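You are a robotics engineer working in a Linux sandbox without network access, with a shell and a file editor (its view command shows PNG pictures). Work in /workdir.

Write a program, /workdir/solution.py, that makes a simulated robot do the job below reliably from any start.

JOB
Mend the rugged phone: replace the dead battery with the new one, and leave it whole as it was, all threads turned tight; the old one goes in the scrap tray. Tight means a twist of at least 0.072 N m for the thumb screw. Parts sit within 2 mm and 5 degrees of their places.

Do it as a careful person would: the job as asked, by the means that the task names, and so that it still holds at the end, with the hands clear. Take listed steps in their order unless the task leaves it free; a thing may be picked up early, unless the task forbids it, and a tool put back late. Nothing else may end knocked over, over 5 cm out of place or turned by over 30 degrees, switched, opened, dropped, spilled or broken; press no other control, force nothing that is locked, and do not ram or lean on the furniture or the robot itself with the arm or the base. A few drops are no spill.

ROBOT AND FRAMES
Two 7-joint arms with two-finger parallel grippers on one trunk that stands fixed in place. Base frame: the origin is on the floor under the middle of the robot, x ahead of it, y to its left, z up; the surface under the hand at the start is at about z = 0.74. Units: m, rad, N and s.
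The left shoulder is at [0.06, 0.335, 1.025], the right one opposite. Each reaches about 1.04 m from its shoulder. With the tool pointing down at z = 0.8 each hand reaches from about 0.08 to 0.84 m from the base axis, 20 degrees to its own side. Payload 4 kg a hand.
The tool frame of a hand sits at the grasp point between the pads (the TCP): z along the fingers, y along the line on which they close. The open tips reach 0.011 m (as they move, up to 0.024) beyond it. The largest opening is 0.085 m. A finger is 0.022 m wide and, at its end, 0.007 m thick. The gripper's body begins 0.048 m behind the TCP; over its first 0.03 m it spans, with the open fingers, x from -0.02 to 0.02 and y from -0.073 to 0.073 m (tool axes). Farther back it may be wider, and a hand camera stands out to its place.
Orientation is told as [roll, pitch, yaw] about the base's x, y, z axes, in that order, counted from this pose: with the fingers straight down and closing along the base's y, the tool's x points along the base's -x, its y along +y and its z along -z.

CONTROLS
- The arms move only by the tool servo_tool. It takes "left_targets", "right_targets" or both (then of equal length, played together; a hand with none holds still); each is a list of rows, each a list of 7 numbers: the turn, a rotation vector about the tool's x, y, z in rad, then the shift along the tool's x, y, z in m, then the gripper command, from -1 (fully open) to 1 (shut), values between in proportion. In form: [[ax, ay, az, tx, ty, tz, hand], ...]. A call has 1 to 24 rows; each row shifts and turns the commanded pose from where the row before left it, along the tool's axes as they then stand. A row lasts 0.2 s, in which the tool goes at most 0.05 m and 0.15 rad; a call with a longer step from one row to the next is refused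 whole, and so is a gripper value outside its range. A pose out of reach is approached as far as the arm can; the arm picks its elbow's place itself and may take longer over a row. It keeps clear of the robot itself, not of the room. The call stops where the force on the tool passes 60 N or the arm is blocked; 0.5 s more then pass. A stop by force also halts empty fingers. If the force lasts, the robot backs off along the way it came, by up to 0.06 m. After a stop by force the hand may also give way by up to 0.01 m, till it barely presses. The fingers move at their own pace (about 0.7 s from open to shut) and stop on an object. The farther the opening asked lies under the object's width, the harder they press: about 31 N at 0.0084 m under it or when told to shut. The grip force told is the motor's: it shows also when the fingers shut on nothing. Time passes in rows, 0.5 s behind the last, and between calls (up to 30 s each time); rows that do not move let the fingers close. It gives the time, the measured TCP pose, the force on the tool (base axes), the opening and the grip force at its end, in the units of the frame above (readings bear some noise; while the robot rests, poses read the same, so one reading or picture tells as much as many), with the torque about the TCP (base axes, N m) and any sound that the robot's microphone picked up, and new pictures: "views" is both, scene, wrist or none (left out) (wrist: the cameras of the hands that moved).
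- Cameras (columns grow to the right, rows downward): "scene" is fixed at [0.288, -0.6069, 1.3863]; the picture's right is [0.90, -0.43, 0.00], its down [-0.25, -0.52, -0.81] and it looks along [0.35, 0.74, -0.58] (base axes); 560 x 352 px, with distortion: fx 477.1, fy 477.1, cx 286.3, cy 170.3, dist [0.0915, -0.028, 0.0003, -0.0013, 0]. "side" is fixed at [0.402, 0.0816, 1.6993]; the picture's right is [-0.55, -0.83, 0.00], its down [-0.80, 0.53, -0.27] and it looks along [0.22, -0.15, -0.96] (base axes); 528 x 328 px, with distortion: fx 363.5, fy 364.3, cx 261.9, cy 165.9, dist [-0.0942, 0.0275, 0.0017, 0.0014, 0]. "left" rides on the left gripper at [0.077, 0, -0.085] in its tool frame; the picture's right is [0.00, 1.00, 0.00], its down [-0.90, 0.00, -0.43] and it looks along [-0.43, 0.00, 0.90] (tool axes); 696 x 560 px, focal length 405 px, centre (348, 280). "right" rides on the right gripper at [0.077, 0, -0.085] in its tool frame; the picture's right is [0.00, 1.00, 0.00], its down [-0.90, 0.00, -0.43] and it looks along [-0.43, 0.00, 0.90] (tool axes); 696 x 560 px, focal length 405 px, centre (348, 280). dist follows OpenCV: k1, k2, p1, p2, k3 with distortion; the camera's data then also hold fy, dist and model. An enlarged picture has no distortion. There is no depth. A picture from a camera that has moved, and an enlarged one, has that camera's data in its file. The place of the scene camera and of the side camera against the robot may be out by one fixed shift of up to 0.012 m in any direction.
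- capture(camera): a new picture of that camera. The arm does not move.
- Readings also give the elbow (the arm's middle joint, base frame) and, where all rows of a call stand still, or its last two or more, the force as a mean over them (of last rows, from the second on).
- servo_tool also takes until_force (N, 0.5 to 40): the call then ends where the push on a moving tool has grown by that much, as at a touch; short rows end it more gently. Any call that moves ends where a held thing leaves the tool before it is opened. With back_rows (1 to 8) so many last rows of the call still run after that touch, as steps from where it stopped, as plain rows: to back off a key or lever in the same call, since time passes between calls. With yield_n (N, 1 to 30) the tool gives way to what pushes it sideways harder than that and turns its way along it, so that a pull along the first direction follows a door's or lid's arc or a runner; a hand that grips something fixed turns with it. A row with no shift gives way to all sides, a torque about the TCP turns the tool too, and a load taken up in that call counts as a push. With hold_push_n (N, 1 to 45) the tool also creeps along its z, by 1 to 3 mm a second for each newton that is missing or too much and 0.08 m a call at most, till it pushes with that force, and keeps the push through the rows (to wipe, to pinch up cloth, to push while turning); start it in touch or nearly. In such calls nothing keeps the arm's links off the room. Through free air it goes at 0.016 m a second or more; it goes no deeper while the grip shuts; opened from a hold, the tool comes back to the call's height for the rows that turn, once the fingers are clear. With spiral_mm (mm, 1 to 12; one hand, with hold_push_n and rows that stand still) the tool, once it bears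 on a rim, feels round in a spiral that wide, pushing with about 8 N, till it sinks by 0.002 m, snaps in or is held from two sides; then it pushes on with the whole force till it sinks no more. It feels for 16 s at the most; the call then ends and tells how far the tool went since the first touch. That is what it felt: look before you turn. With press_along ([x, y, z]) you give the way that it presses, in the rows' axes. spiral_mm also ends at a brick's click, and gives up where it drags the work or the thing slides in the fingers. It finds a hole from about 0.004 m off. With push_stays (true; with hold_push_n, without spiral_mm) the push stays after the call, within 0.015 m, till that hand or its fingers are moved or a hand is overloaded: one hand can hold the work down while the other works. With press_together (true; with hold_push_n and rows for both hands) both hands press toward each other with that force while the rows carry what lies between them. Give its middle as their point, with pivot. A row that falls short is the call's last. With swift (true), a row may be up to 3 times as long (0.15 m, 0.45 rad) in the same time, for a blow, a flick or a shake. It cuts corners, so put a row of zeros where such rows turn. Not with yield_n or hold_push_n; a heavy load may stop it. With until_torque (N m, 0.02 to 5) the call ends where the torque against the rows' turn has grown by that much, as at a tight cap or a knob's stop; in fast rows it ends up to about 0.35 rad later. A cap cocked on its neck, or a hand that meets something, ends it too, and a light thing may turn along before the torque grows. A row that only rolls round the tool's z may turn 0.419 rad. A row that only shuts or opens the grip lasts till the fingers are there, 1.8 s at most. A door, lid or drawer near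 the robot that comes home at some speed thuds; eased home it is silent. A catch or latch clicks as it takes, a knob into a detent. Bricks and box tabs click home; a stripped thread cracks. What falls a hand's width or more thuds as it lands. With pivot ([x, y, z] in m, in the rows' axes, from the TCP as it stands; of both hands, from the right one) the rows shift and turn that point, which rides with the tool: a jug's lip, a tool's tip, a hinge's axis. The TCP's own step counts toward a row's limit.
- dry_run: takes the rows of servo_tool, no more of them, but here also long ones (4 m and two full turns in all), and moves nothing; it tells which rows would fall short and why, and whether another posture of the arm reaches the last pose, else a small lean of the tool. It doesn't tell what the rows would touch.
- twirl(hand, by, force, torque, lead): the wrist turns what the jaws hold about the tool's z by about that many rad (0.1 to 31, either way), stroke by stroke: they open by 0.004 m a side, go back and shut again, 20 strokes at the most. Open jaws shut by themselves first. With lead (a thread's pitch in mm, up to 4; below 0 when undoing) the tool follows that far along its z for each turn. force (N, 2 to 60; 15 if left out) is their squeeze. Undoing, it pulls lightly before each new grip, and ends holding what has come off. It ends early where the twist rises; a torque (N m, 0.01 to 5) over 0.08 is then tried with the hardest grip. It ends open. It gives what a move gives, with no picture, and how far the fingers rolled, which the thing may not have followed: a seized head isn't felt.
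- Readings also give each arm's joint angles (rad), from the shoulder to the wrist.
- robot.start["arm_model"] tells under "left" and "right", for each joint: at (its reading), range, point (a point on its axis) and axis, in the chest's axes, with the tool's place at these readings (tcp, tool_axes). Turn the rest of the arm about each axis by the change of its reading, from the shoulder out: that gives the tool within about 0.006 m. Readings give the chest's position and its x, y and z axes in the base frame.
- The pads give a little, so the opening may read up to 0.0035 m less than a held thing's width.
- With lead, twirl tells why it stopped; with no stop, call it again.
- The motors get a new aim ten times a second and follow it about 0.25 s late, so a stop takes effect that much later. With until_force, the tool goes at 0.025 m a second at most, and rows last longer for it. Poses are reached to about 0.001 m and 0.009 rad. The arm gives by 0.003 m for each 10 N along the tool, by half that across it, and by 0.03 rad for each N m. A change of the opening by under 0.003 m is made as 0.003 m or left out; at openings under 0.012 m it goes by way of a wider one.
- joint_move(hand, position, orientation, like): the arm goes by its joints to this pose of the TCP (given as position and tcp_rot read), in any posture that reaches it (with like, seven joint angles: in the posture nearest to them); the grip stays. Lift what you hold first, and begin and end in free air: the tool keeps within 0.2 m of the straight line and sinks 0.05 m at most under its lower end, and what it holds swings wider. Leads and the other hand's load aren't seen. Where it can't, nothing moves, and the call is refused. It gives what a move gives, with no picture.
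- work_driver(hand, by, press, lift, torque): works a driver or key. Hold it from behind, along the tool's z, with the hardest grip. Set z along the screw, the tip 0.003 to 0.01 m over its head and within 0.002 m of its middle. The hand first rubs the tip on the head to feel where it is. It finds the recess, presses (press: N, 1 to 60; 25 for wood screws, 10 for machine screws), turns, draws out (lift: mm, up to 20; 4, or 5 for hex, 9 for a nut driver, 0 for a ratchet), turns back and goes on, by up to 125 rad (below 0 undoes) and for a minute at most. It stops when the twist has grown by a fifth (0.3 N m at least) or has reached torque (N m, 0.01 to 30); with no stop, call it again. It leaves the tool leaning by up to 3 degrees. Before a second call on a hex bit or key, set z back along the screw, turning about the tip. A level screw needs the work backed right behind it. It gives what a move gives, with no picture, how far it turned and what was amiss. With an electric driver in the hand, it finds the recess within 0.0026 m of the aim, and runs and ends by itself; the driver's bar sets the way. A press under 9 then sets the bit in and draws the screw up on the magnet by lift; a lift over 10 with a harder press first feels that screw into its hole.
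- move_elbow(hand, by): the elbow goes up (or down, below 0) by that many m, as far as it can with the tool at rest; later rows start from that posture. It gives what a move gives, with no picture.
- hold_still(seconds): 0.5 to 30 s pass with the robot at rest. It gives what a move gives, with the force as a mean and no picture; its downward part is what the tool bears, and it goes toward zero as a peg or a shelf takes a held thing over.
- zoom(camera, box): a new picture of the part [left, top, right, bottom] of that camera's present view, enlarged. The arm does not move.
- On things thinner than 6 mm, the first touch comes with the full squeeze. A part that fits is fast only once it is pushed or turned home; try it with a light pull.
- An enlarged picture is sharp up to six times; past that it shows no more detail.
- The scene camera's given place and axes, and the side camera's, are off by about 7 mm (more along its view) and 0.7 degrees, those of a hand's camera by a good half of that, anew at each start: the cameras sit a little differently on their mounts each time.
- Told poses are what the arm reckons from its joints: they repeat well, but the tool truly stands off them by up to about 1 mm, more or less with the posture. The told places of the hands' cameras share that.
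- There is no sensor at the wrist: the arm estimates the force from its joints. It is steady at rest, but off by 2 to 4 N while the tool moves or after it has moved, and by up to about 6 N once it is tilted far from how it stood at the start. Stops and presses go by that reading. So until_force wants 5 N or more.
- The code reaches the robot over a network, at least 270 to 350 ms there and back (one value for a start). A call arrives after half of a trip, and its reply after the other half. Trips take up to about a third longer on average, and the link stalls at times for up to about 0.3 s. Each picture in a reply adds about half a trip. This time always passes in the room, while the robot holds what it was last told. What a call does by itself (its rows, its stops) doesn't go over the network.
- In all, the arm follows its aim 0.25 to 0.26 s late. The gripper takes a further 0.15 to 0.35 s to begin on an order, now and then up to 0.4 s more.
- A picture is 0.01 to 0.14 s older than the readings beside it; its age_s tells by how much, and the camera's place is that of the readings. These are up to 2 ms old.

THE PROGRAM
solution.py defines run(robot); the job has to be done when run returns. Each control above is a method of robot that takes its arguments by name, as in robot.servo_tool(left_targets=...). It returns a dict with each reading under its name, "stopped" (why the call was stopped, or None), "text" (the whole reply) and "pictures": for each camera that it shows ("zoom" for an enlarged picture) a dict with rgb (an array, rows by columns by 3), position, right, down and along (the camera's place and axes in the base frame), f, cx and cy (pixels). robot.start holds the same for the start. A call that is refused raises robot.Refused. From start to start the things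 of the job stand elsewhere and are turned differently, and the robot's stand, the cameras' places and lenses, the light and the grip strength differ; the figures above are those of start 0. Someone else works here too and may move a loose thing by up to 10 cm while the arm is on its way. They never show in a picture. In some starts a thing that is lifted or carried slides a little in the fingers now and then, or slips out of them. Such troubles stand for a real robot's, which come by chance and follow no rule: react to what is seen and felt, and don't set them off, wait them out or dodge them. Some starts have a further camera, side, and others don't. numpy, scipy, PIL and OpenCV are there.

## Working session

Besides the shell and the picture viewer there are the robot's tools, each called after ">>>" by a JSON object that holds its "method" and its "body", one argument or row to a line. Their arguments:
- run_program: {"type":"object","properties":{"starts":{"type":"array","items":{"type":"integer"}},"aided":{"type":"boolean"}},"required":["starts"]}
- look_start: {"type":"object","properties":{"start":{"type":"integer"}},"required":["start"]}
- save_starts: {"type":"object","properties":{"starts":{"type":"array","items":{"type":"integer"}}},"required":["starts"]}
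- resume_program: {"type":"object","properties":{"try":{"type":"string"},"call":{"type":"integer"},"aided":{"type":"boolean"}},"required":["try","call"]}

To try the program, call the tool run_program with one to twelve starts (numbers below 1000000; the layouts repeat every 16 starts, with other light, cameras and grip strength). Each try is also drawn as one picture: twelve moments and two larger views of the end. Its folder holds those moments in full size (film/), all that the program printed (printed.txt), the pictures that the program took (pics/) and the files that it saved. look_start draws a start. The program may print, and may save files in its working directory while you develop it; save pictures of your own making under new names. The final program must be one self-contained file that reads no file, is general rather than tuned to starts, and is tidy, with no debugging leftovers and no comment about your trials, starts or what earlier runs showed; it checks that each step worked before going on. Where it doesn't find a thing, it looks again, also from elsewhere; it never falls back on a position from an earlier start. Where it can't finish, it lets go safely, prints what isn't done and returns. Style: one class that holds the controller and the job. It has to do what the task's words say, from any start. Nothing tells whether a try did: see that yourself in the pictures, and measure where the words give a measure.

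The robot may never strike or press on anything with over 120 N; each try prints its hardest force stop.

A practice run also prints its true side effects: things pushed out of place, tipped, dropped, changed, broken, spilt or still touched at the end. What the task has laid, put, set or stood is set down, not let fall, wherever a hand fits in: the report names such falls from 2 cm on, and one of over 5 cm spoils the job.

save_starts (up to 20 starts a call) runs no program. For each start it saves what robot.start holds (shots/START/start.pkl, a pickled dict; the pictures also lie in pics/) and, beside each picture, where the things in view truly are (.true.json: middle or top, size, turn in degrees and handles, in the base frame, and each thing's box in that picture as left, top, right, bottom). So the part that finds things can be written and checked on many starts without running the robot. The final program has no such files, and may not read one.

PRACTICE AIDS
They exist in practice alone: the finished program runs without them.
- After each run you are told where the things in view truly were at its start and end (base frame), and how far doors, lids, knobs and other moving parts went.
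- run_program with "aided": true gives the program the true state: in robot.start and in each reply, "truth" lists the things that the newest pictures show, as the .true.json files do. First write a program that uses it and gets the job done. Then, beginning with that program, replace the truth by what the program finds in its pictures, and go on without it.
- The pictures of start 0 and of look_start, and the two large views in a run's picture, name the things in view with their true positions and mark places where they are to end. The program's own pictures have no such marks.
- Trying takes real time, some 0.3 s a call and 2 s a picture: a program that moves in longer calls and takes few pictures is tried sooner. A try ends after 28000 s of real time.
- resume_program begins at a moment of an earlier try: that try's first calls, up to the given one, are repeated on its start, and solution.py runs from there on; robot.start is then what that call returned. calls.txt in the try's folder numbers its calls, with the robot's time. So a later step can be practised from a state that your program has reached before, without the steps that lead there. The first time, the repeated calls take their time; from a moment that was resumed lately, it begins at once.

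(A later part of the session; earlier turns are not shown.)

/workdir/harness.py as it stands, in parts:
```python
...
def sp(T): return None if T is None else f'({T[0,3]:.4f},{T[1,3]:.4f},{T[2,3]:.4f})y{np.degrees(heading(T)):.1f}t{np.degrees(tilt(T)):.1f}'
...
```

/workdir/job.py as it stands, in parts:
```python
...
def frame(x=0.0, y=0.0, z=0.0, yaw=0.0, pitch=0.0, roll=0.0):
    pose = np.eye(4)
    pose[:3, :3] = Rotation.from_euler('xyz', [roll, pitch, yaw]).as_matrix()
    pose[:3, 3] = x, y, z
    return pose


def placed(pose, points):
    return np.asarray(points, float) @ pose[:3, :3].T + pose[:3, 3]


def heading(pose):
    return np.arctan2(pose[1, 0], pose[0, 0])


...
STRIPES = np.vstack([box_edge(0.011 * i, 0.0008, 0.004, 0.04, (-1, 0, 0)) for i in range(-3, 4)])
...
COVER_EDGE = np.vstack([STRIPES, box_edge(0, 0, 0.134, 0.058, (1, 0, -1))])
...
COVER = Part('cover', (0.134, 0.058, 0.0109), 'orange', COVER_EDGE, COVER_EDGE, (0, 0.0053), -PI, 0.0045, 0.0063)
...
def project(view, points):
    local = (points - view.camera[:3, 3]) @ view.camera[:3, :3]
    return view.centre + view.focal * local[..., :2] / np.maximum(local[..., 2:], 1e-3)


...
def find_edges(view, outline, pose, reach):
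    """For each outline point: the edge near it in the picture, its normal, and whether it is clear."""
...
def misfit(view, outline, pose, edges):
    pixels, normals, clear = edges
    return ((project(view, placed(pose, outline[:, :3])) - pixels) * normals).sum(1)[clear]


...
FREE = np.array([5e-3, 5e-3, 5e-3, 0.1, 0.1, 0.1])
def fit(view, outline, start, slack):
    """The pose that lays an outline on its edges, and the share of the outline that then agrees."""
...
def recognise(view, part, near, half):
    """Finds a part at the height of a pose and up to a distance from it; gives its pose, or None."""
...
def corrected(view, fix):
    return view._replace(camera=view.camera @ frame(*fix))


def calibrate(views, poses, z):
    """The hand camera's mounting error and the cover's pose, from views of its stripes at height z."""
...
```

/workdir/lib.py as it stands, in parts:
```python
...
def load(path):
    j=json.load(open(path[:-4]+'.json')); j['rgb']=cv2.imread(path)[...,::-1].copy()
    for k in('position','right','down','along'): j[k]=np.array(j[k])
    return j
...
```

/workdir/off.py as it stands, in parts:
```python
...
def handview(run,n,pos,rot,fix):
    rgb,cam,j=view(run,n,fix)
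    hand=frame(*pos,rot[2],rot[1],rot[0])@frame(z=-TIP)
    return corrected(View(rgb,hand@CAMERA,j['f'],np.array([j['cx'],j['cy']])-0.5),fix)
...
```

```bash
cd /workdir; sed -n 760,1100p job.py; cat harness.py; cat ed.py; cat summ.sh; cat off.py; cat mont.py
```

```text
        if self.holding_phone:
            return
        self.stand_aside()
        self.holding_phone = True
        yaw, lean = heading(self.phone) + 2.25, PI / 3
        on_rim = stance_at(placed(self.phone, [-0.047, 0.031, 0]) - 0.011 * frame(yaw=yaw, pitch=lean)[:3, 0], yaw, lean)
        self.swing('left', on_rim + up(0.08), LEFT_HOLDING)
        if not self.move(on_rim + up(0.008), hand='left') or abs(self.touch(on_rim[:3], hand='left')) > 0.003:
            raise Trouble('the left hand did not find the rim of the phone')
        down = -self.aim['left'][2, :3]
        self.play([(self.stance['left'], 0.0)] * 5, 'left', hold_push_n=30, press_along=down.tolist(), push_stays=True)

    def free_phone(self):
        if self.holding_phone:
            self.stand_aside()
            self.rise(0.1, 0.02, 'left')
            self.swing('left', LEFT_REST, LEFT_RESTING)
            self.holding_phone = False

    # ------------------------------------------------------------------------ the screws

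    def screw_point(self, side, height):
        """A point on a screw's axis, at a height above the underside of its head."""
        return placed(self.seat_of(COVER), [side * SCREW_X, 0, height + np.clip(self.undone[side] * PITCH, 0, THREAD)])

    def screw_stroke(self, side):
        return stroke_on(self.screw_point(side, 0.0012))

    def reach_screw(self, side):
        stances = self.screw_stroke(side)
        middle = stances[len(stances) // 2]
        self.travel(middle + up(0.014), 0.028)
        if not self.move(middle, step=0.004, until_force=8) and self.stance['right'][2] > middle[2] + 0.002:
            raise Trouble('the fingers met something beside a screw')

    def turn_screw(self, side, goal, squeeze=0.010, **options):
        """One stroke toward a count of turns undone; tells whether the hand got through it."""
        angle = 2 * PI * (goal - self.undone[side])
        stances = self.screw_stroke(side)[::1 if angle > 0 else -1]
        while len(stances) > 2 and abs(stances[-1][3] - stances[1][3]) > abs(angle):
            stances.pop(0)
        start, here = stances[0][3], self.stance['right'][3]
        back = sorted((stance for stance in self.screw_stroke(side) if min(here, start) < stance[3] < max(here, start)),
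                      key=lambda stance: abs(stance[3] - here))
        back = back[::2 if stances[0][4] else 1] + [stances[0]] * 2
        self.play([(stance, 0.028) for stance in back] + [(stances[0], squeeze)], swift=True)
        if abs(self.reply['right_width'] - HEAD) > 0.003:
            raise Trouble('the fingers missed a screw')
        press = 0.001 if angle < 0 and self.undone[side] > 3.5 else 0.0
        steps = [(stance + up(PITCH * (stance[3] - start) / (2 * PI) - press), squeeze) for stance in stances[1:]]
        through = self.play(steps + [(steps[-1][0], 0.028)], **options)
        self.undone[side] += (self.stance['right'][3] - start) / (2 * PI)
        if not through:
            self.grip(0.028)
        return through

    def run_screw(self, side, goal):
        way = np.sign(goal - self.undone[side])
        self.reach_screw(side)
        while way * (goal - self.undone[side]) > 0:
            if not self.turn_screw(side, goal):
                raise Trouble('a screw could not be turned')

    def count_turns(self, side):
        """Feels by how many turns a screw stands out."""
        top = self.feel(self.screw_point(side, HEAD_HEIGHT))
        self.undone[side] = (top - self.head_top.setdefault(side, top)) / PITCH
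        return self.undone[side]

    def undo_screw(self, side):
        """Undoes a screw until it stands loose in the cover."""
        self.count_turns(side)
        self.run_screw(side, TURNS)
        if self.count_turns(side) < THREAD / PITCH - 1:
            raise Trouble('a screw has not come free')

    def tighten_screw(self, side):
        """Runs a screw down, turns on until the pads slip on its head, and feels for the twist."""
        if not -2 < self.count_turns(side) < 8:
            raise Trouble('a screw does not stand in the cover')
        if self.undone[side] > 0.7:
            self.run_screw(side, -0.2)
            if self.count_turns(side) > 0.7:
                raise Trouble('a screw has not gone down')
        self.run_screw(side, -0.8)
        if all(self.turn_screw(side, self.undone[side] - 0.15, squeeze, until_torque=TIGHT)
               for squeeze in (0.009, 0.008, 0.008, 0.007)):
            raise Trouble('a screw does not get tight')

    # ------------------------------------------------------------------------ the steps

    def get_ready(self):
        """Brings both arms from whatever posture they have into the one that the job needs."""
        self.swing('left', LEFT_REST, LEFT_RESTING)
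        self.grip(0.0, 'left')
        self.swing('right', RIGHT_READY, RIGHT_WORKING)

    def survey(self):
        """Finds the phone, calibrates the hand's camera on the cover, and feels the cover's height."""
        for view, point in self.sweep(self.phone[:3, 3], NOMINAL_RIM):
            cover = recognise(view, COVER, frame(*point + [0, 0, COVER.seat[1]]), 0.2)
            if cover is not None:
                break
        else:
            raise Trouble('the phone was not found')
        mat = spot(view, MAT, cover[:3, 3], 0.3, NOMINAL_RIM + MAT_Z)[0][1]
        views, poses = [], []
        for offset, yaw, height in ((-0.05, 0, 0.22), (0, 0, 0.15), (0, -0.5 * PI, 0.15), (0, -1.5 * PI, 0.15),
                                    (-0.03, -PI, 0.19), (0, -PI, 0.15)):
            views.append(self.look(cover[:3, 3] + [offset, offset, 0], yaw, height))
            seen = recognise(views[-1], COVER, cover, 0.02)
            if seen is None:
                raise Trouble('the cover was not seen clearly')
            poses.append(fit(views[-1], STRIPES, seen, FREE)[0])
        top = self.feel(np.mean(poses, 0)[:3, 3])
        fix, cover, error = calibrate(views, poses, top)
        if error > 1:
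            raise Trouble('the views of the cover do not agree')
        self.camera_fix = self.camera_fix + fix
        self.phone = cover @ frame(z=-COVER.seat[1])
        mat[2, 3] = self.phone[2, 3] + MAT_Z
        self.places = {part.name: self.seat_of(part) for part in (COVER, BRACKET, CONNECTOR, DEAD_BATTERY)}
        self.places[MAT.name], self.places[NEW_BATTERY.name] = mat, frame(*mat[:2, 3], np.nan)

    def remove(self, part):
        """Takes a part off the phone and lays it aside."""
        if self.on_phone(self.place_of(part)):
            self.choose_spots(part)
            if part.name in CLIPS and self.in_seat(part, self.places[part.name]):
                self.hold_phone()
            self.shift(part)
            if self.on_phone(self.find(part)):
                raise Trouble(f'the {part.name} still lies on the phone')

    def scrap_battery(self):
        """Sets the dead battery down in the scrap tray."""
        part, floor = DEAD_BATTERY, self.phone[2, 3] + MAT_Z
        self.free_phone()
        tray = self.find_area(TRAY, floor + TRAY.size[2] / 2)
        point = [*tray[:2, 3], self.phone[2, 3] + CARRY]
        if not inside(self.place_of(part)[:3, 3], tray, *TRAY.size[:2]):
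            if self.in_seat(part, self.places[part.name]):
                self.measure_phone(part.turn)
            self.fetch(part)
            square = within_reach(point, nearest_angle(heading(tray), self.stance['right'][3], PI / 2))
            stance = square if abs(square[4]) < 0.1 else within_reach(point, bearing(point) - PI)
            stance[2] += max(0.0, part.size[1] / 2 * abs(np.sin(stance[4])) - 0.007)
            self.travel(stance)
            stance[2] = floor + part.size[2] - self.held[2, 3] + part.size[1] / 2 * abs(np.sin(stance[4]))
            self.move(stance + up(0.02))
            if self.touch(stance[:3]) > 0.012:
                raise Trouble('the dead battery met something above the floor of the tray')
            self.release()
        view = self.look(tray[:3, 3], bearing(point) - 0.4, 0.2)
        pose = recognise(view, part, frame(*point[:2], floor + part.size[2], heading(self.places[part.name])), 0.06)
        if not inside((self.find(part) if pose is None else pose)[:3, 3], tray, *TRAY.size[:2]):
            raise Trouble('the dead battery is not in the tray')

    def install(self, part):
        """Puts a part in its place in the phone, and presses a clip till it snaps."""
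        if not self.on_phone(self.place_of(part)):
            self.measure_phone(part.turn)
        elif part.name in CLIPS and self.in_seat(part, self.places[part.name]):
            self.hold_phone()
        self.fetch(part)
        self.snapped = False
        self.insert(part)
        self.release()
        self.free_phone()
        top = self.seat_of(part)[:3, 3]
        if part.name in CLIPS and not self.snapped:
            if self.feel(top, part.turn, push=True) > top[2] + 0.0007 and not self.snapped:
                raise Trouble(f'the {part.name} has not snapped home')
        pose = self.find(part)
        if not self.in_seat(part, pose, 0.002):
            raise Trouble(f'the {part.name} does not sit in its place')
        if part is COVER:
            self.phone = frame(*pose[:2, 3], self.phone[2, 3], heading(pose))

    def clear_hands(self):
        self.free_phone()
        self.travel(stance_at(self.phone[:3, 3] + [-0.25, -0.05, 0.25], -0.5 * PI), WIDE, exact=False)

    def attempt(self, step, *arguments):
        """Does a step; after trouble it lets go safely and tries again. Tells whether it is done."""
        for _ in range(5):
            try:
                step(*arguments)
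                return True
            except (Trouble, self.robot.Refused) as trouble:
                print(f'Trouble: {trouble}.')
                self.let_go()
        return False

    def let_go(self):
        """Frees the right hand: what it holds is set down first."""
        for action in (self.put_down, self.release) if self.load else (self.release,):
            try:
                self.follow('right')
                return action()
            except (Trouble, self.robot.Refused) as trouble:
                print(f'Trouble: {trouble}.')

    def steps(self):
        screws = {'far': 1, 'near': -1}
        return [('get the arms ready', self.get_ready), ('find the phone', self.survey),
                *[(f'undo the {name} screw', self.undo_screw, side) for name, side in screws.items()],
                *[(f'take off the {part.name}', self.remove, part) for part in (COVER, BRACKET, CONNECTOR)],
                ('scrap the dead battery', self.scrap_battery),
                *[(f'put in the {part.name}', self.install, part) for part in (NEW_BATTERY, CONNECTOR, BRACKET, COVER)],
                *[(f'tighten the {name} screw', self.tighten_screw, side) for name, side in screws.items()]]

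    def work(self):
        steps = self.steps()
        while steps and self.attempt(*steps[0][1:]):
            steps.pop(0)
        self.attempt(self.clear_hands)
        print('Not done: ' + ', '.join(step[0] for step in steps) + '.' if steps else 'The phone is mended.')


def run(robot):
    Mender(robot).work()
import numpy as np, pickle, json, functools, time, traceback, sys
import job
from job import *
np.set_printoptions(precision=4,suppress=True,linewidth=200)
LOG=[]
def log(*a):
    with open('log.txt','a') as f: f.write(' '.join(str(x) for x in a)+'\n')
def sp(T): return None if T is None else f'({T[0,3]:.4f},{T[1,3]:.4f},{T[2,3]:.4f})y{np.degrees(heading(T)):.1f}t{np.degrees(tilt(T)):.1f}'
def show(x):
    if isinstance(x,Part): return x.name
    if isinstance(x,View): return 'view'
    if isinstance(x,np.ndarray) and x.shape==(4,4): return sp(x)
    if isinstance(x,np.ndarray) and x.ndim>1: return f'arr{x.shape}'
    if isinstance(x,(float,np.floating)): return f'{x:.4f}'
    if isinstance(x,(list,tuple)): return '['+', '.join(show(i) for i in x[:4])+(' ..%d'%len(x) if len(x)>4 else '')+']'
    return str(x)
class Wrap:
    def __init__(s,robot,n=0): s.r=robot; s.start=robot.start; s.Refused=robot.Refused; s.n=n; s.m=None; s.tr=None
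    def __getattr__(s,name):
        def f(**k):
            r=getattr(s.r,name)(**k); s.n+=1
            if r.get('truth'): s.tr=r['truth']
            if name in('capture','zoom'): log(f'      [{s.n}] {name}'); return r
            h='left' if 'left_targets' in k or k.get('hand')=='left' else 'right'
            extra=[l[:130] for l in r['text'].split('\n') if not l.startswith(('left_','right_','chest','clock','stopped','right joints','left joints','stops so far'))]
            rows=k.get(h+'_targets',[]); o={a:b for a,b in k.items() if 'targets' not in a and a not in('swift','press_along')}
            e=(np.array(r[h+'_position'])-s.m.aim[h][:3,3])*1e3
            log(f"      [{s.n}] {h[0]}{len(rows)} {o or ''} t={r['clock']} p={r[h+'_position']} e={e.round(1)} r={r[h+'_tcp_rot']} F={r[h+'_wrist_force']} Tz={r[h+'_ft_torque'][2]} w={r[h+'_width']} g={r[h+'_gripper_force']}",('elb=%s j7=%s'%(r['left_elbow'],r['left_joint angles'][6]) if h=='left' else ''),(r['stopped'] or '').replace('the force on the tool changed by as much as was asked','FORCE').replace('stopped in ','').replace('; the commanded pose is now the measured pose','')[:160],extra or '')
            return r
        return f
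def trace(obj,name,method=True):
    f=getattr(obj,name)
    @functools.wraps(f)
    def g(*a,**k):
        args=', '.join(show(x) for x in (a[1:] if method else a))[:70]
        if method and name not in('see_load','touch'): log(f'  >{name}({args})')
        t=time.process_time()
        r=f(*a,**k)
        if r is not None or not method: log(f'    {name}({args}) = {show(r)}'+('' if method else f' cpu{time.process_time()-t:.1f}'))
        return r
    setattr(obj,name,g)
SKIP={'hand_pose','follow','play','move','travel','rise','grip','picture','look','sweep','grasp_yaw','seat_of','in_seat','on_phone','stance_for','carry_over','holding_path','screw_stroke','stand_aside','steps','work','trim','attempt','place_of','screw_point'}
def instrument():
    for n,f in list(vars(Mender).items()):
        if callable(f) and not n.startswith('_') and n not in SKIP: trace(Mender,n)
    for n in('match','recognise','calibrate','free_spots','spot'): trace(job,n,False)
def save(m,tag):
    d={k:v for k,v in m.__dict__.items() if k not in('robot','reply')}
    d['load']=d['load'] and d['load'].name
    pickle.dump((m.robot.n,d),open(f'ck_{tag}.pkl','wb')); log(f'=== checkpoint {tag} call {m.robot.n} t={m.reply["clock"]}')
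def begin(robot,ck=None):
    instrument(); w=Wrap(robot)
    m=Mender(w); w.m=m
    if ck:
        w.n,d=pickle.load(open(ck,'rb')); m.__dict__.update(d)
        dev=np.linalg.norm(robot.start['right_position']-m.aim['right'][:3,3]); log('resume deviation',dev)
        if dev>0.003: print('DIVERGED',dev)
        m.follow('right')
        m.load={p.name:p for p in(COVER,BRACKET,CONNECTOR,NEW_BATTERY,DEAD_BATTERY)}.get(d['load'])
    return m
def truth(m,*names):
    for t in m.robot.tr or []:
        if any(n in t['name'] for n in names): log('    TRUTH',*[v for k,v in t.items() if k not in('box','size')])

def full(robot,ck=None,first=0,last=99):
    m=begin(robot,ck)
    import builtins
    job.print=lambda *a:(builtins.print(m.reply['clock'],*a),log('!!!',*a))
    steps=m.steps()
    for i,st in enumerate(steps):
        if i<first or i>last: continue
        log('#### STEP',i,st[0],m.reply['clock'])
        if not m.attempt(*st[1:]): print('FAILED',st[0]); break
        save(m,str(i))
    else: print('ALL DONE')
    m.attempt(m.clear_hands)
    return m
class Ed:
    def __init__(s,f='/workdir/job.py'): s.f=f; s.s=open(f).read()
    def rep(s,a,b):
        assert s.s.count(a)==1,(s.s.count(a),a); s.s=s.s.replace(a,b)
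    def between(s,a,b,new):
        i=s.s.index(a); j=s.s.index(b,i) if b else len(s.s); s.s=s.s[:i]+new+s.s[j:]
    def save(s): compile(s.s,s.f,'exec'); open(s.f,'w').write(s.s)
#!/bin/bash
for r in "$@"; do echo "== $r"; grep "#### STEP\|!!!\|count_turns(.*=" runs/$r/log.txt | sed -e 's/#### STEP \([0-9]*\) [a-z ]*/S\1@/' -e 's/ *count_turns(.*) = /c/' | cut -c1-90 | tr '\n' ' '; echo; echo -n "touch gaps: "; awk '/#### STEP 4 /,/#### STEP 12 /' runs/$r/log.txt | grep "touch(.*=\|#### STEP" | sed -e 's/#### STEP \([0-9]*\).*/| S\1/' -e 's/.*= //' | awk '{if($1=="|")printf "%s ",$0; else printf "%.1f ",$1*1000}'; echo; echo -n "offsets: "; grep "load_offset() =" runs/$r/log.txt | awk '{printf "%.1f ",$3*1000}'; echo; grep -o "heard.*" runs/$r/log.txt | tr '\n' ' '; echo; done
import pickle, json, cv2, numpy as np, re
from job import *
from harness import sp
def view(run,n,fix):
    j=json.load(open(f'runs/{run}/pics/{n:03d}_right.json'))
    rgb=cv2.imread(f'runs/{run}/pics/{n:03d}_right.png')[:,:,::-1].astype(np.float32)
    cam=np.eye(4); cam[:3,:3]=np.array([j['right'],j['down'],j['along']]).T; cam[:3,3]=j['position']
    return rgb,cam,j
def handview(run,n,pos,rot,fix):
    rgb,cam,j=view(run,n,fix)
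    hand=frame(*pos,rot[2],rot[1],rot[0])@frame(z=-TIP)
    return corrected(View(rgb,hand@CAMERA,j['f'],np.array([j['cx'],j['cy']])-0.5),fix)
def state(run,k): return pickle.load(open(f'runs/{run}/ck_{k}.pkl','rb'))[1]
import cv2,numpy as np,sys
fs=sys.argv[1:]
a=[cv2.imread(f) for f in fs]
a=[x[::-1,::-1] if x.shape[0]==560 else cv2.copyMakeBorder(x,0,560-x.shape[0],0,696-x.shape[1],0) for x in a]
if len(a)>1 and len(a)%2: a.append(a[0]*0)
cv2.imwrite('/workdir/v.png',a[0] if len(a)==1 else np.vstack([np.hstack(a[i:i+2]) for i in range(0,len(a),2)]))
```

```bash
cd /workdir; ls runs | tail -15; grep -v "^      \[" runs/044_start26/log.txt | head -70; ls runs/044_start26/pics | head -30
```

```text
043_start19
043_start3
043_start36
044_start17
044_start18
044_start19
044_start20
044_start21
044_start22
044_start23
044_start26
044_start28
044_start29
044_start30
044_start35
#### STEP 0 get the arms ready 0.0
  >get_ready()
  >swing(left, [0.38 0.28 1.03 2.1  0.   0.  ], [0.2000, 0.1000, 0, 1.8000 ..7])
  >swing(right, [ 0.48 -0.22  1.02 -0.2   0.    0.  ], [-0.3000, 0.5000, -0.950)
=== checkpoint 0 call 3 t=9.5
#### STEP 1 find the phone 9.5
  >survey()
    match(view, cover, (0.6400,-0.0500,0.7743)y0.0t0.0) = [(0.6352,-0.0450,0.7852)y0.2t0.0, 0.2218] cpu0.5
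    spot(view, cover, [ 0.64   -0.05    0.7743], 0.2000, 0.7743) = [[0.5870, (0.6150,-0.0230,0.7743)y0.0t0.0], [0.4639, (0.8290,-0.1050,0.7743)y-6.0t0.0], [0.4351, (0.8510,0.0110,0.7743)y-12.0t0.0]] cpu1.5
    match(view, cover, (0.6150,-0.0230,0.7743)y0.0t0.0) = [(0.6127,-0.0230,0.7861)y0.2t0.0, 0.9662] cpu0.3
    recognise(view, cover, (0.6400,-0.0500,0.7743)y0.0t0.0, 0.2000) = (0.6127,-0.0230,0.7861)y0.2t0.0 cpu2.3
    spot(view, mat, [ 0.6127 -0.023   0.7861], 0.3000, 0.7435) = [[0.5005, (0.6467,-0.2330,0.7435)y-90.0t0.0]] cpu2.5
    match(view, cover, (0.6127,-0.0230,0.7861)y0.2t0.0) = [(0.6120,-0.0222,0.7859)y0.3t0.0, 0.9549] cpu0.3
    spot(view, cover, [ 0.6127 -0.023   0.7861], 0.0200, 0.7861) = [[0.7255, (0.6117,-0.0220,0.7861)y0.0t0.0], [0.2356, (0.5437,-0.0220,0.7861)y0.0t0.0], [0.2305, (0.6797,-0.0220,0.7861)y0.0t0.0]] cpu0.6
    recognise(view, cover, (0.6127,-0.0230,0.7861)y0.2t0.0, 0.0200) = (0.6120,-0.0222,0.7859)y0.3t0.0 cpu0.9
    match(view, cover, (0.6127,-0.0230,0.7861)y0.2t0.0) = [(0.6124,-0.0210,0.7856)y0.2t0.0, 0.9568] cpu0.3
    spot(view, cover, [ 0.6127 -0.023   0.7861], 0.0200, 0.7861) = [[0.7557, (0.6117,-0.0200,0.7861)y0.0t0.0], [0.2503, (0.6817,-0.0200,0.7861)y0.0t0.0], [0.1982, (0.5437,-0.0220,0.7861)y0.0t0.0]] cpu0.6
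    recognise(view, cover, (0.6127,-0.0230,0.7861)y0.2t0.0, 0.0200) = (0.6124,-0.0210,0.7856)y0.2t0.0 cpu0.8
    match(view, cover, (0.6127,-0.0230,0.7861)y0.2t0.0) = [(0.6165,-0.0145,0.7845)y0.0t1.1, 0.9380] cpu0.8
    spot(view, cover, [ 0.6127 -0.023   0.7861], 0.0200, 0.7861) = [[0.7628, (0.6157,-0.0140,0.7861)y0.0t0.0], [0.2522, (0.6857,-0.0140,0.7861)y0.0t0.0], [0.1519, (0.5477,-0.0140,0.7861)y0.0t0.0]] cpu0.6
    recognise(view, cover, (0.6127,-0.0230,0.7861)y0.2t0.0, 0.0200) = (0.6165,-0.0145,0.7845)y0.0t1.1 cpu1.4
    match(view, cover, (0.6127,-0.0230,0.7861)y0.2t0.0) = [(0.6179,-0.0262,0.7840)y0.1t0.0, 0.8289] cpu0.3
    spot(view, cover, [ 0.6127 -0.023   0.7861], 0.0200, 0.7861) = [[0.7289, (0.6177,-0.0280,0.7861)y0.0t0.0], [0.2373, (0.6857,-0.0280,0.7861)y0.0t0.0], [0.0800, (0.5497,-0.0280,0.7861)y0.0t0.0]] cpu0.6
    match(view, cover, (0.6177,-0.0280,0.7861)y0.0t0.0) = [(0.6179,-0.0262,0.7840)y0.1t0.0, 0.8289] cpu0.3
    recognise(view, cover, (0.6127,-0.0230,0.7861)y0.2t0.0, 0.0200) = (0.6179,-0.0262,0.7840)y0.1t0.0 cpu1.3
    match(view, cover, (0.6127,-0.0230,0.7861)y0.2t0.0) = [(0.6127,-0.0196,0.7856)y0.2t0.0, 0.7744] cpu0.9
    spot(view, cover, [ 0.6127 -0.023   0.7861], 0.0200, 0.7861) = [[0.7536, (0.6237,-0.0200,0.7861)y0.0t0.0], [0.2236, (0.6917,-0.0200,0.7861)y0.0t0.0], [0.0552, (0.5557,-0.0200,0.7861)y0.0t0.0]] cpu0.7
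    match(view, cover, (0.6237,-0.0200,0.7861)y0.0t0.0) = [(0.6236,-0.0195,0.7854)y0.2t0.0, 0.9530] cpu0.3
    recognise(view, cover, (0.6127,-0.0230,0.7861)y0.2t0.0, 0.0200) = (0.6236,-0.0195,0.7854)y0.2t0.0 cpu1.9
    match(view, cover, (0.6127,-0.0230,0.7861)y0.2t0.0) = [(0.6125,-0.0198,0.7848)y0.2t0.0, 0.7707] cpu0.9
    spot(view, cover, [ 0.6127 -0.023   0.7861], 0.0200, 0.7861) = [[0.7995, (0.6237,-0.0200,0.7861)y0.0t0.0], [0.2519, (0.6917,-0.0200,0.7861)y0.0t0.0], [0.0606, (0.5557,-0.0200,0.7861)y0.0t0.0]] cpu0.6
    match(view, cover, (0.6237,-0.0200,0.7861)y0.0t0.0) = [(0.6235,-0.0198,0.7847)y0.2t0.0, 0.9530] cpu0.3
    recognise(view, cover, (0.6127,-0.0230,0.7861)y0.2t0.0, 0.0200) = (0.6235,-0.0198,0.7847)y0.2t0.0 cpu1.8
  >feel([ 0.6179 -0.0204  0.7842])
    touch([ 0.6179 -0.0204  0.7842]) = -0.0092
    feel([ 0.6179 -0.0204  0.7842]) = 0.7750
    calibrate([view, view, view, view ..6], [(0.6137,-0.0215,0.7836)y0.1t1.0, (0.612) = [[-0.0004  0.002   0.0114 -0.0096  0.007   0.0054], (0.6175,-0.0202,0.7750)y0.9t0.0, 2.5308] cpu0.3
!!! Trouble: the views of the cover do not agree.
  >let_go()
  >release()
  >survey()
    match(view, cover, (0.6400,-0.0500,0.7743)y0.0t0.0) = [(0.6350,-0.0456,0.7855)y-0.4t0.0, 0.2256] cpu0.4
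    spot(view, cover, [ 0.64   -0.05    0.7743], 0.2000, 0.7743) = [[0.5768, (0.6150,-0.0210,0.7743)y0.0t0.0], [0.4588, (0.8310,-0.1050,0.7743)y-6.0t0.0], [0.4341, (0.8510,0.0110,0.7743)y-12.0t0.0]] cpu1.3
    match(view, cover, (0.6150,-0.0210,0.7743)y0.0t0.0) = [(0.6127,-0.0230,0.7862)y0.2t0.0, 0.9624] cpu0.3
    recognise(view, cover, (0.6400,-0.0500,0.7743)y0.0t0.0, 0.2000) = (0.6127,-0.0230,0.7862)y0.2t0.0 cpu2.0
    spot(view, mat, [ 0.6127 -0.023   0.7862], 0.3000, 0.7435) = [[0.4972, (0.6467,-0.2330,0.7435)y-90.0t0.0]] cpu2.7
    match(view, cover, (0.6127,-0.0230,0.7862)y0.2t0.0) = [(0.6122,-0.0220,0.7860)y0.3t0.0, 0.9474] cpu0.2
    spot(view, cover, [ 0.6127 -0.023   0.7862], 0.0200, 0.7862) = [[0.7533, (0.6117,-0.0220,0.7862)y0.0t0.0], [0.2449, (0.5437,-0.0220,0.7862)y0.0t0.0], [0.2297, (0.6817,-0.0220,0.7862)y0.0t0.0]] cpu0.6
    recognise(view, cover, (0.6127,-0.0230,0.7862)y0.2t0.0, 0.0200) = (0.6122,-0.0220,0.7860)y0.3t0.0 cpu0.8
    match(view, cover, (0.6127,-0.0230,0.7862)y0.2t0.0) = [(0.6126,-0.0210,0.7855)y0.2t0.0, 0.9568] cpu0.3
    spot(view, cover, [ 0.6127 -0.023   0.7862], 0.0200, 0.7862) = [[0.7521, (0.6117,-0.0200,0.7862)y0.0t0.0], [0.2523, (0.6817,-0.0200,0.7862)y0.0t0.0], [0.1993, (0.5437,-0.0220,0.7862)y0.0t0.0]] cpu0.8
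    recognise(view, cover, (0.6127,-0.0230,0.7862)y0.2t0.0, 0.0200) = (0.6126,-0.0210,0.7855)y0.2t0.0 cpu1.1
    match(view, cover, (0.6127,-0.0230,0.7862)y0.2t0.0) = [(0.6168,-0.0144,0.7847)y0.2t1.0, 0.9455] cpu1.1
    spot(view, cover, [ 0.6127 -0.023   0.7862], 0.0200, 0.7862) = [[0.7554, (0.6177,-0.0140,0.7862)y0.0t0.0], [0.2575, (0.6857,-0.0140,0.7862)y0.0t0.0], [0.1337, (0.5477,-0.0140,0.7862)y0.0t0.0]] cpu0.7
    recognise(view, cover, (0.6127,-0.0230,0.7862)y0.2t0.0, 0.0200) = (0.6168,-0.0144,0.7847)y0.2t1.0 cpu1.8
    match(view, cover, (0.6127,-0.0230,0.7862)y0.2t0.0) = [(0.6177,-0.0260,0.7844)y0.1t0.0, 0.8308] cpu0.4
    spot(view, cover, [ 0.6127 -0.023   0.7862], 0.0200, 0.7862) = [[0.7331, (0.6177,-0.0260,0.7862)y0.0t0.0], [0.2387, (0.6857,-0.0260,0.7862)y0.0t0.0], [0.0850, (0.5497,-0.0280,0.7862)y0.0t0.0]] cpu0.7
    match(view, cover, (0.6177,-0.0260,0.7862)y0.0t0.0) = [(0.6177,-0.0260,0.7844)y0.1t0.0, 0.8308] cpu0.3
    recognise(view, cover, (0.6127,-0.0230,0.7862)y0.2t0.0, 0.0200) = (0.6177,-0.0260,0.7844)y0.1t0.0 cpu1.4
    match(view, cover, (0.6127,-0.0230,0.7862)y0.2t0.0) = [(0.6124,-0.0194,0.7857)y0.2t0.0, 0.7763] cpu1.0
    spot(view, cover, [ 0.6127 -0.023   0.7862], 0.0200, 0.7862) = [[0.7211, (0.6237,-0.0200,0.7862)y0.0t0.0], [0.1981, (0.6917,-0.0200,0.7862)y0.0t0.0], [0.0516, (0.5537,-0.0200,0.7862)y0.0t0.0]] cpu0.7
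    match(view, cover, (0.6237,-0.0200,0.7862)y0.0t0.0) = [(0.6233,-0.0193,0.7854)y0.2t0.0, 0.9549] cpu0.3
    recognise(view, cover, (0.6127,-0.0230,0.7862)y0.2t0.0, 0.0200) = (0.6233,-0.0193,0.7854)y0.2t0.0 cpu1.9
    match(view, cover, (0.6127,-0.0230,0.7862)y0.2t0.0) = [(0.6126,-0.0196,0.7850)y0.1t0.0, 0.7726] cpu1.0
    spot(view, cover, [ 0.6127 -0.023   0.7862], 0.0200, 0.7862) = [[0.7934, (0.6237,-0.0200,0.7862)y0.0t0.0], [0.2473, (0.6917,-0.0200,0.7862)y0.0t0.0], [0.0559, (0.5557,-0.0200,0.7862)y0.0t0.0]] cpu0.7
    match(view, cover, (0.6237,-0.0200,0.7862)y0.0t0.0) = [(0.6235,-0.0196,0.7848)y0.1t0.0, 0.9511] cpu0.3
    recognise(view, cover, (0.6127,-0.0230,0.7862)y0.2t0.0, 0.0200) = (0.6235,-0.0196,0.7848)y0.1t0.0 cpu2.0
  >feel([ 0.6179 -0.0202  0.7843])
    touch([ 0.6179 -0.0202  0.7843]) = -0.0089
    feel([ 0.6179 -0.0202  0.7843]) = 0.7754
000_left.json
000_left.png
000_right.json
000_right.png
000_scene.json
000_scene.png
000_side.json
000_side.png
007_right.json
007_right.png
010_right.json
010_right.png
012_right.json
012_right.png
015_right.json
015_right.png
018_right.json
018_right.png
020_right.json
020_right.png
023_right.json
023_right.png
032_right.json
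032_right.png
036_right.json
036_right.png
038_right.json
038_right.png
041_right.json
041_right.png
```

```bash
cd /workdir; grep "^      \[" runs/044_start26/log.txt | head -30 | cut -c1-230; cat runs/044_start26/printed.txt
```

```text
      [1] l0 {'hand': 'left', 'position': [0.38, 0.28, 1.054], 'orientation': [0.0, 0.0, 2.1], 'like': [0.2, 0.1, 0, 1.8, 0, 1.3, 0.8]} t=5.9 p=[0.3806, 0.2799, 1.0535] e=[-135.5  110.2   13.1] r=[0.003, 0.0, 2.096] F=[-0.9, -0.1,
      [2] l1  t=7.8 p=[0.3805, 0.2799, 1.0538] e=[-0.1  0.   0.3] r=[0.005, -0.002, 2.101] F=[-0.1, -0.8, 0.6] Tz=-0.12 w=0.0 g=23.3 elb=[0.0831, 0.3339, 1.445] j7=0.885  
      [3] r0 {'hand': 'right', 'position': [0.48, -0.22, 1.044], 'orientation': [0.0, 0.0, -0.2], 'like': [-0.3, 0.5, -0.95, 1.45, 0.42, 1.42, 2.3]} t=9.5 p=[0.4796, -0.2196, 1.0442] e=[-51.7  41.   39.4] r=[-0.004, -0.002, -0.199
      [4] r8  t=12.0 p=[0.5748, -0.0539, 0.9842] e=[ 1.  -0.2  0.2] r=[0.003, -0.002, 0.054] F=[0.2, 0.5, -1.5] Tz=0.02 w=0.0852 g=0.1   
      [5] capture
      [6] r5  t=19.2 p=[0.5344, -0.0729, 0.9217] e=[-0.3  0.1  0.5] r=[0.003, 0.002, -0.002] F=[1.6, -0.1, -0.4] Tz=0.07 w=0.0852 g=0.0   
      [7] capture
      [8] r6  t=22.7 p=[0.6179, -0.0227, 0.8515] e=[-0.2  0.3  0.4] r=[0.003, 0.003, -0.002] F=[1.0, -0.8, -0.9] Tz=0.1 w=0.0852 g=0.0   
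      [9] capture
      [10] r7  t=26.6 p=[0.6129, -0.0282, 0.8511] e=[ 0.2  0.2 -0. ] r=[0.002, 0.003, -1.571] F=[-0.2, -1.0, -1.1] Tz=0.13 w=0.0852 g=0.0   
      [11] capture
      [12] r11  t=33.0 p=[0.6126, -0.0174, 0.8511] e=[-0.1  0.2 -0. ] r=[0.0, -0.005, 1.571] F=[0.3, -1.4, 0.1] Tz=0.17 w=0.0852 g=0.0   
      [13] capture
      [14] r7  t=37.6 p=[0.5969, -0.0536, 0.8911] e=[ 0.6 -0.6 -0. ] r=[-0.002, 0.004, 3.14] F=[0.7, -0.2, -1.5] Tz=0.09 w=0.0852 g=0.1   
      [15] capture
      [16] r5  t=42.0 p=[0.6068, -0.0228, 0.851] e=[-0.5  0.2 -0.1] r=[-0.002, 0.002, 3.14] F=[-0.9, 0.0, 0.8] Tz=0.06 w=0.0852 g=0.1   
      [17] capture
      [18] r4  t=46.5 p=[0.6181, -0.0202, 0.8152] e=[ 0.2  0.2 -0.1] r=[-0.004, -0.002, 3.138] F=[0.6, -0.9, 0.0] Tz=0.33 w=0.0 g=23.4   
      [19] r9 {'until_force': 6} t=49.2 p=[0.6176, -0.0203, 0.799] e=[-0.4  0.  -0.2] r=[-0.004, -0.004, 3.138] F=[-0.4, -2.4, -0.8] Tz=0.12 w=0.0 g=23.3   
      [20] r4  t=50.8 p=[0.6186, -0.0197, 0.8095] e=[0.6 0.6 0.3] r=[-0.004, -0.002, 3.138] F=[0.3, -1.8, 0.4] Tz=0.18 w=0.0 g=23.0   
      [21] r1  t=52.5 p=[0.6184, -0.0198, 0.8091] e=[-0.2 -0.1 -0.4] r=[-0.004, -0.002, 3.138] F=[0.3, -1.6, 0.4] Tz=0.18 w=0.008 g=0.1   
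      [22] r5  t=54.4 p=[0.6179, -0.0199, 0.8215] e=[-0.7 -0.2  0. ] r=[-0.004, -0.002, 3.138] F=[0.2, -1.4, -3.2] Tz=-0.01 w=0.008 g=0.0   
      [23] r13  t=59.1 p=[0.5733, -0.0537, 0.9837] e=[-0.6  0.1 -0.3] r=[0.002, -0.003, 0.058] F=[0.3, 0.2, -1.9] Tz=0.05 w=0.0848 g=0.0   
      [24] capture
      [25] r5  t=66.2 p=[0.5339, -0.0736, 0.9216] e=[-0.7 -0.6  0.3] r=[-0.002, -0.003, 0.002] F=[0.8, -0.2, -0.4] Tz=0.24 w=0.0848 g=0.0   
      [26] capture
      [27] r6  t=69.7 p=[0.6175, -0.0234, 0.8508] e=[-0.5 -0.3 -0.4] r=[-0.002, -0.003, 0.002] F=[-0.1, -2.1, -2.1] Tz=0.01 w=0.0848 g=0.0   
      [28] capture
      [29] r7  t=74.0 p=[0.6126, -0.028, 0.8518] e=[-0.   0.5  0.6] r=[0.0, 0.0, -1.565] F=[0.8, 0.8, -2.1] Tz=0.17 w=0.0848 g=0.1   
      [30] capture
50.8 Trouble: the views of the cover do not agree.
99.0 Trouble: the views of the cover do not agree.
147.6 Trouble: the views of the cover do not agree.
196.8 Trouble: the views of the cover do not agree.
244.1 Trouble: the views of the cover do not agree.
FAILED find the phone
```

```bash
cd /workdir; cat > t10.py <<'E'
from off import *
import job
np.set_printoptions(precision=4,suppress=True,linewidth=200)
run='044_start26'
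L=[(10,[0.5344, -0.0729, 0.9217],[0.003, 0.002, -0.002]),(12,[0.6179, -0.0227, 0.8515],[0.003, 0.003, -0.002]),(15,[0.6129, -0.0282, 0.8511],[0.002, 0.003, -1.571]),(18,[0.6126, -0.0174, 0.8511],[0.0, -0.005, 1.571]),(20,[0.5969, -0.0536, 0.8911],[-0.002, 0.004, 3.14]),(23,[0.6068, -0.0228, 0.851],[-0.002, 0.002, 3.14])]
views=[handview(run,n,p,r,np.zeros(6)) for n,p,r in L]
cover=frame(0.6127,-0.0230,0.7861,0.003)
poses=[]
for v in views:
    seen=recognise(v,COVER,cover,0.02); p,s=fit(v,STRIPES,seen,FREE); poses.append(p); print(sp(seen),sp(p),s)
fix,c,e=calibrate(views,poses,0.775); print(fix,sp(c),e)
ims=[]
for v,p in zip(views,poses):
    im=v.rgb[:,:,::-1].astype(np.uint8).copy()
    for q in project(v,placed(p,COVER_EDGE[:,:3])): cv2.circle(im,tuple(int(round(x)) for x in q),1,(0,255,0),-1)
    ims.append(im)
cv2.imwrite('v.png',np.vstack([np.hstack(ims[:3]),np.hstack(ims[3:])]))
E
python3 t10.py
```

```text
(0.6120,-0.0222,0.7859)y0.3t0.0 (0.6137,-0.0215,0.7836)y0.1t1.0 1.0
(0.6124,-0.0210,0.7856)y0.2t0.0 (0.6127,-0.0209,0.7849)y0.2t0.8 1.0
(0.6165,-0.0145,0.7845)y0.0t1.1 (0.6165,-0.0146,0.7842)y0.1t0.8 1.0
(0.6179,-0.0262,0.7840)y0.1t0.0 (0.6179,-0.0261,0.7838)y-0.0t0.3 1.0
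(0.6236,-0.0195,0.7854)y0.2t0.0 (0.6235,-0.0194,0.7847)y0.2t0.7 1.0
(0.6235,-0.0198,0.7847)y0.2t0.0 (0.6233,-0.0198,0.7841)y0.2t0.6 1.0
[-0.0004  0.002   0.0114 -0.0096  0.0071  0.0054] (0.6175,-0.0202,0.7750)y0.9t0.0 2.5294641330556322
```

View /workdir/v.png

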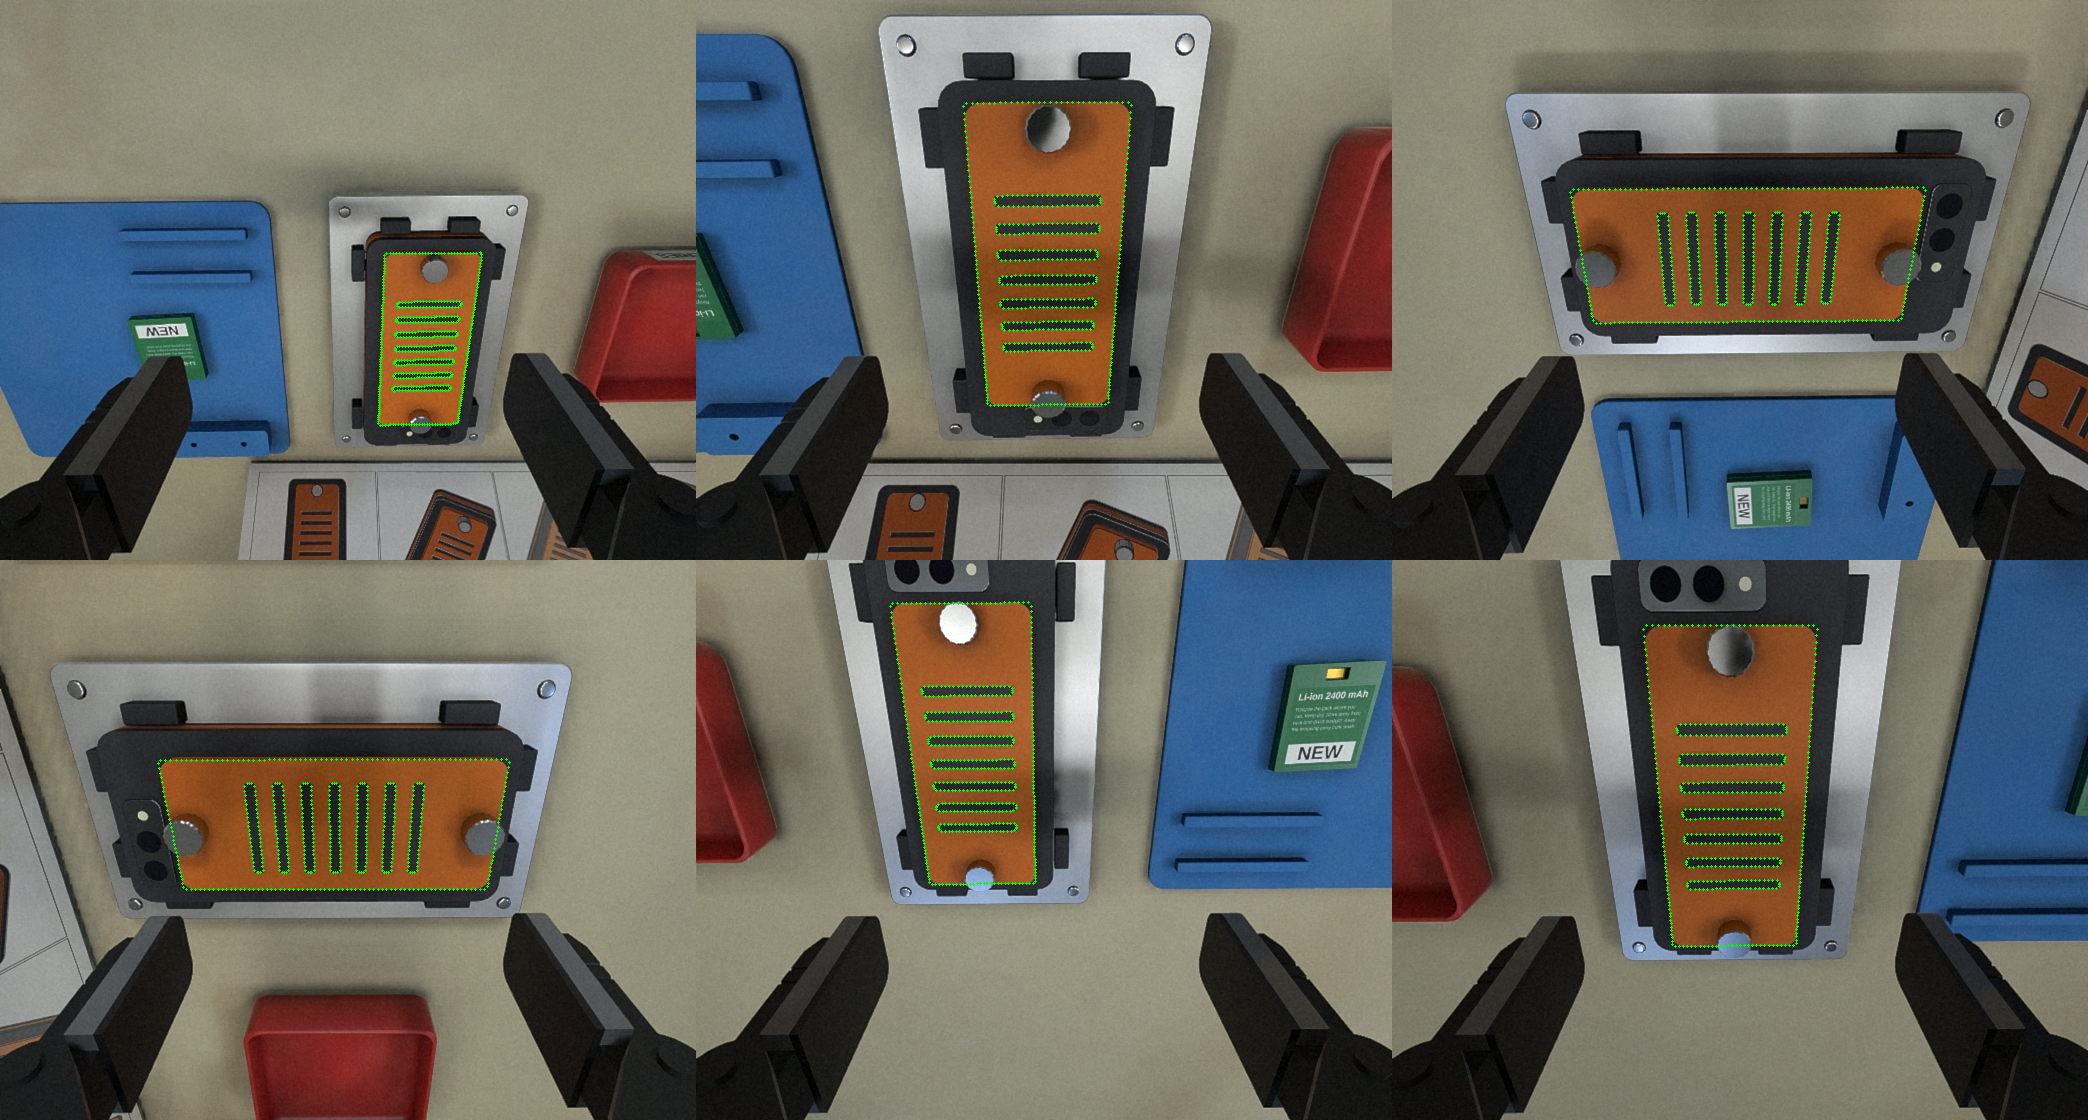

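```bash
cd /workdir; cat >> t10.py <<'E'
scale = np.array([1e-3] * 3 + [3e-3] * 3 + [1e-3, 1e-3, 3e-3, 1e-4])
edges = [find_edges(view, STRIPES, pose, 2) for view, pose in zip(views, poses)]
z=0.775
def unpack(unknowns):
    values = unknowns * scale
    outline = STRIPES + np.pad(STRIPES[:, 3:6] * values[9], ((0, 0), (0, 6)))
    return values[:6], frame(*poses[-1][:2, 3] + values[6:8], z, heading(poses[-1]) + values[8]), outline
def errors(unknowns):
    fix, cover, outline = unpack(unknowns)
    return [misfit(corrected(view, fix), outline, cover, found) for view, found in zip(views, edges)]
f=lambda unknowns: np.concatenate(errors(unknowns) + [0.1 * unknowns[:6]])
r=least_squares(f,np.zeros(10), loss='soft_l1', f_scale=0.3); print(r.status,r.nfev,r.cost,r.x*scale,[np.median(abs(e)).round(2) for e in errors(r.x)])
r=least_squares(f,np.zeros(10)); print(r.status,r.nfev,r.cost,r.x*scale,[np.median(abs(e)).round(2) for e in errors(r.x)])
r=least_squares(f,r.x, loss='soft_l1', f_scale=0.3); print(r.status,r.nfev,r.cost,r.x*scale,[np.median(abs(e)).round(2) for e in errors(r.x)])
E
python3 t10.py; for n in 010 012 015 018 020 023; do python3 -c "
import json;j=json.load(open('/workdir/runs/044_start26/pics/${n}_right.json'));print({k:v for k,v in j.items()})"; done
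```

```text
(0.6120,-0.0222,0.7859)y0.3t0.0 (0.6137,-0.0215,0.7836)y0.1t1.0 1.0
(0.6124,-0.0210,0.7856)y0.2t0.0 (0.6127,-0.0209,0.7849)y0.2t0.8 1.0
(0.6165,-0.0145,0.7845)y0.0t1.1 (0.6165,-0.0146,0.7842)y0.1t0.8 1.0
(0.6179,-0.0262,0.7840)y0.1t0.0 (0.6179,-0.0261,0.7838)y-0.0t0.3 1.0
(0.6236,-0.0195,0.7854)y0.2t0.0 (0.6235,-0.0194,0.7847)y0.2t0.7 1.0
(0.6235,-0.0198,0.7847)y0.2t0.0 (0.6233,-0.0198,0.7841)y0.2t0.6 1.0
[-0.0004  0.002   0.0114 -0.0096  0.0071  0.0054] (0.6175,-0.0202,0.7750)y0.9t0.0 2.5294641330556322
2 16 344.89224325214775 [-0.0004  0.002   0.0114 -0.0096  0.0071  0.0054 -0.0058 -0.0004  0.0131 -0.    ] [np.float64(0.16), np.float64(2.53), np.float64(0.79), np.float64(0.73), np.float64(0.14), np.float64(0.41)]
2 11 962.4100934592414 [-0.0002  0.0011  0.0111 -0.0104  0.0058  0.0016 -0.0057 -0.0004  0.0127 -0.    ] [np.float64(0.15), np.float64(1.45), np.float64(1.15), np.float64(1.22), np.float64(0.21), np.float64(0.85)]
2 7 344.8922432886919 [-0.0004  0.002   0.0114 -0.0096  0.0071  0.0054 -0.0058 -0.0004  0.0131 -0.    ] [np.float64(0.16), np.float64(2.53), np.float64(0.79), np.float64(0.73), np.float64(0.14), np.float64(0.41)]
{'position': [0.458, -0.0743, 1.0064], 'right': [0.0008, 1.0, 0.0037], 'down': [0.9039, -0.0024, 0.4278], 'along': [0.4278, 0.0029, -0.9039], 'f': 405.3, 'cx': 348.0, 'cy': 280.0, 'age_s': 0.041}
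{'position': [0.5413, -0.0241, 0.9361], 'right': [0.0013, 1.0, 0.004], 'down': [0.9041, -0.003, 0.4273], 'along': [0.4273, 0.003, -0.9041], 'f': 405.3, 'cx': 348.0, 'cy': 280.0, 'age_s': 0.052}
{'position': [0.613, 0.047, 0.9359], 'right': [1.0, 0.0014, 0.0024], 'down': [0.0002, -0.9044, 0.4266], 'along': [0.0026, -0.4266, -0.9044], 'f': 405.3, 'cx': 348.0, 'cy': 280.0, 'age_s': 0.033}
{'position': [0.6125, -0.096, 0.9355], 'right': [-1.0, -0.0004, -0.0005], 'down': [-0.0006, 0.9002, 0.4354], 'along': [0.0003, 0.4354, -0.9002], 'f': 405.3, 'cx': 348.0, 'cy': 280.0, 'age_s': 0.031}
{'position': [0.6733, -0.0551, 0.9758], 'right': [-0.0011, -1.0, -0.0027], 'down': [-0.9036, -0.0001, 0.4282], 'along': [-0.4282, 0.0029, -0.9036], 'f': 405.3, 'cx': 348.0, 'cy': 280.0, 'age_s': 0.037}
{'position': [0.6834, -0.0246, 0.9359], 'right': [-0.0012, -1.0, -0.0029], 'down': [-0.9038, -0.0001, 0.428], 'along': [-0.428, 0.0031, -0.9038], 'f': 405.3, 'cx': 348.0, 'cy': 280.0, 'age_s': 0.048}
```

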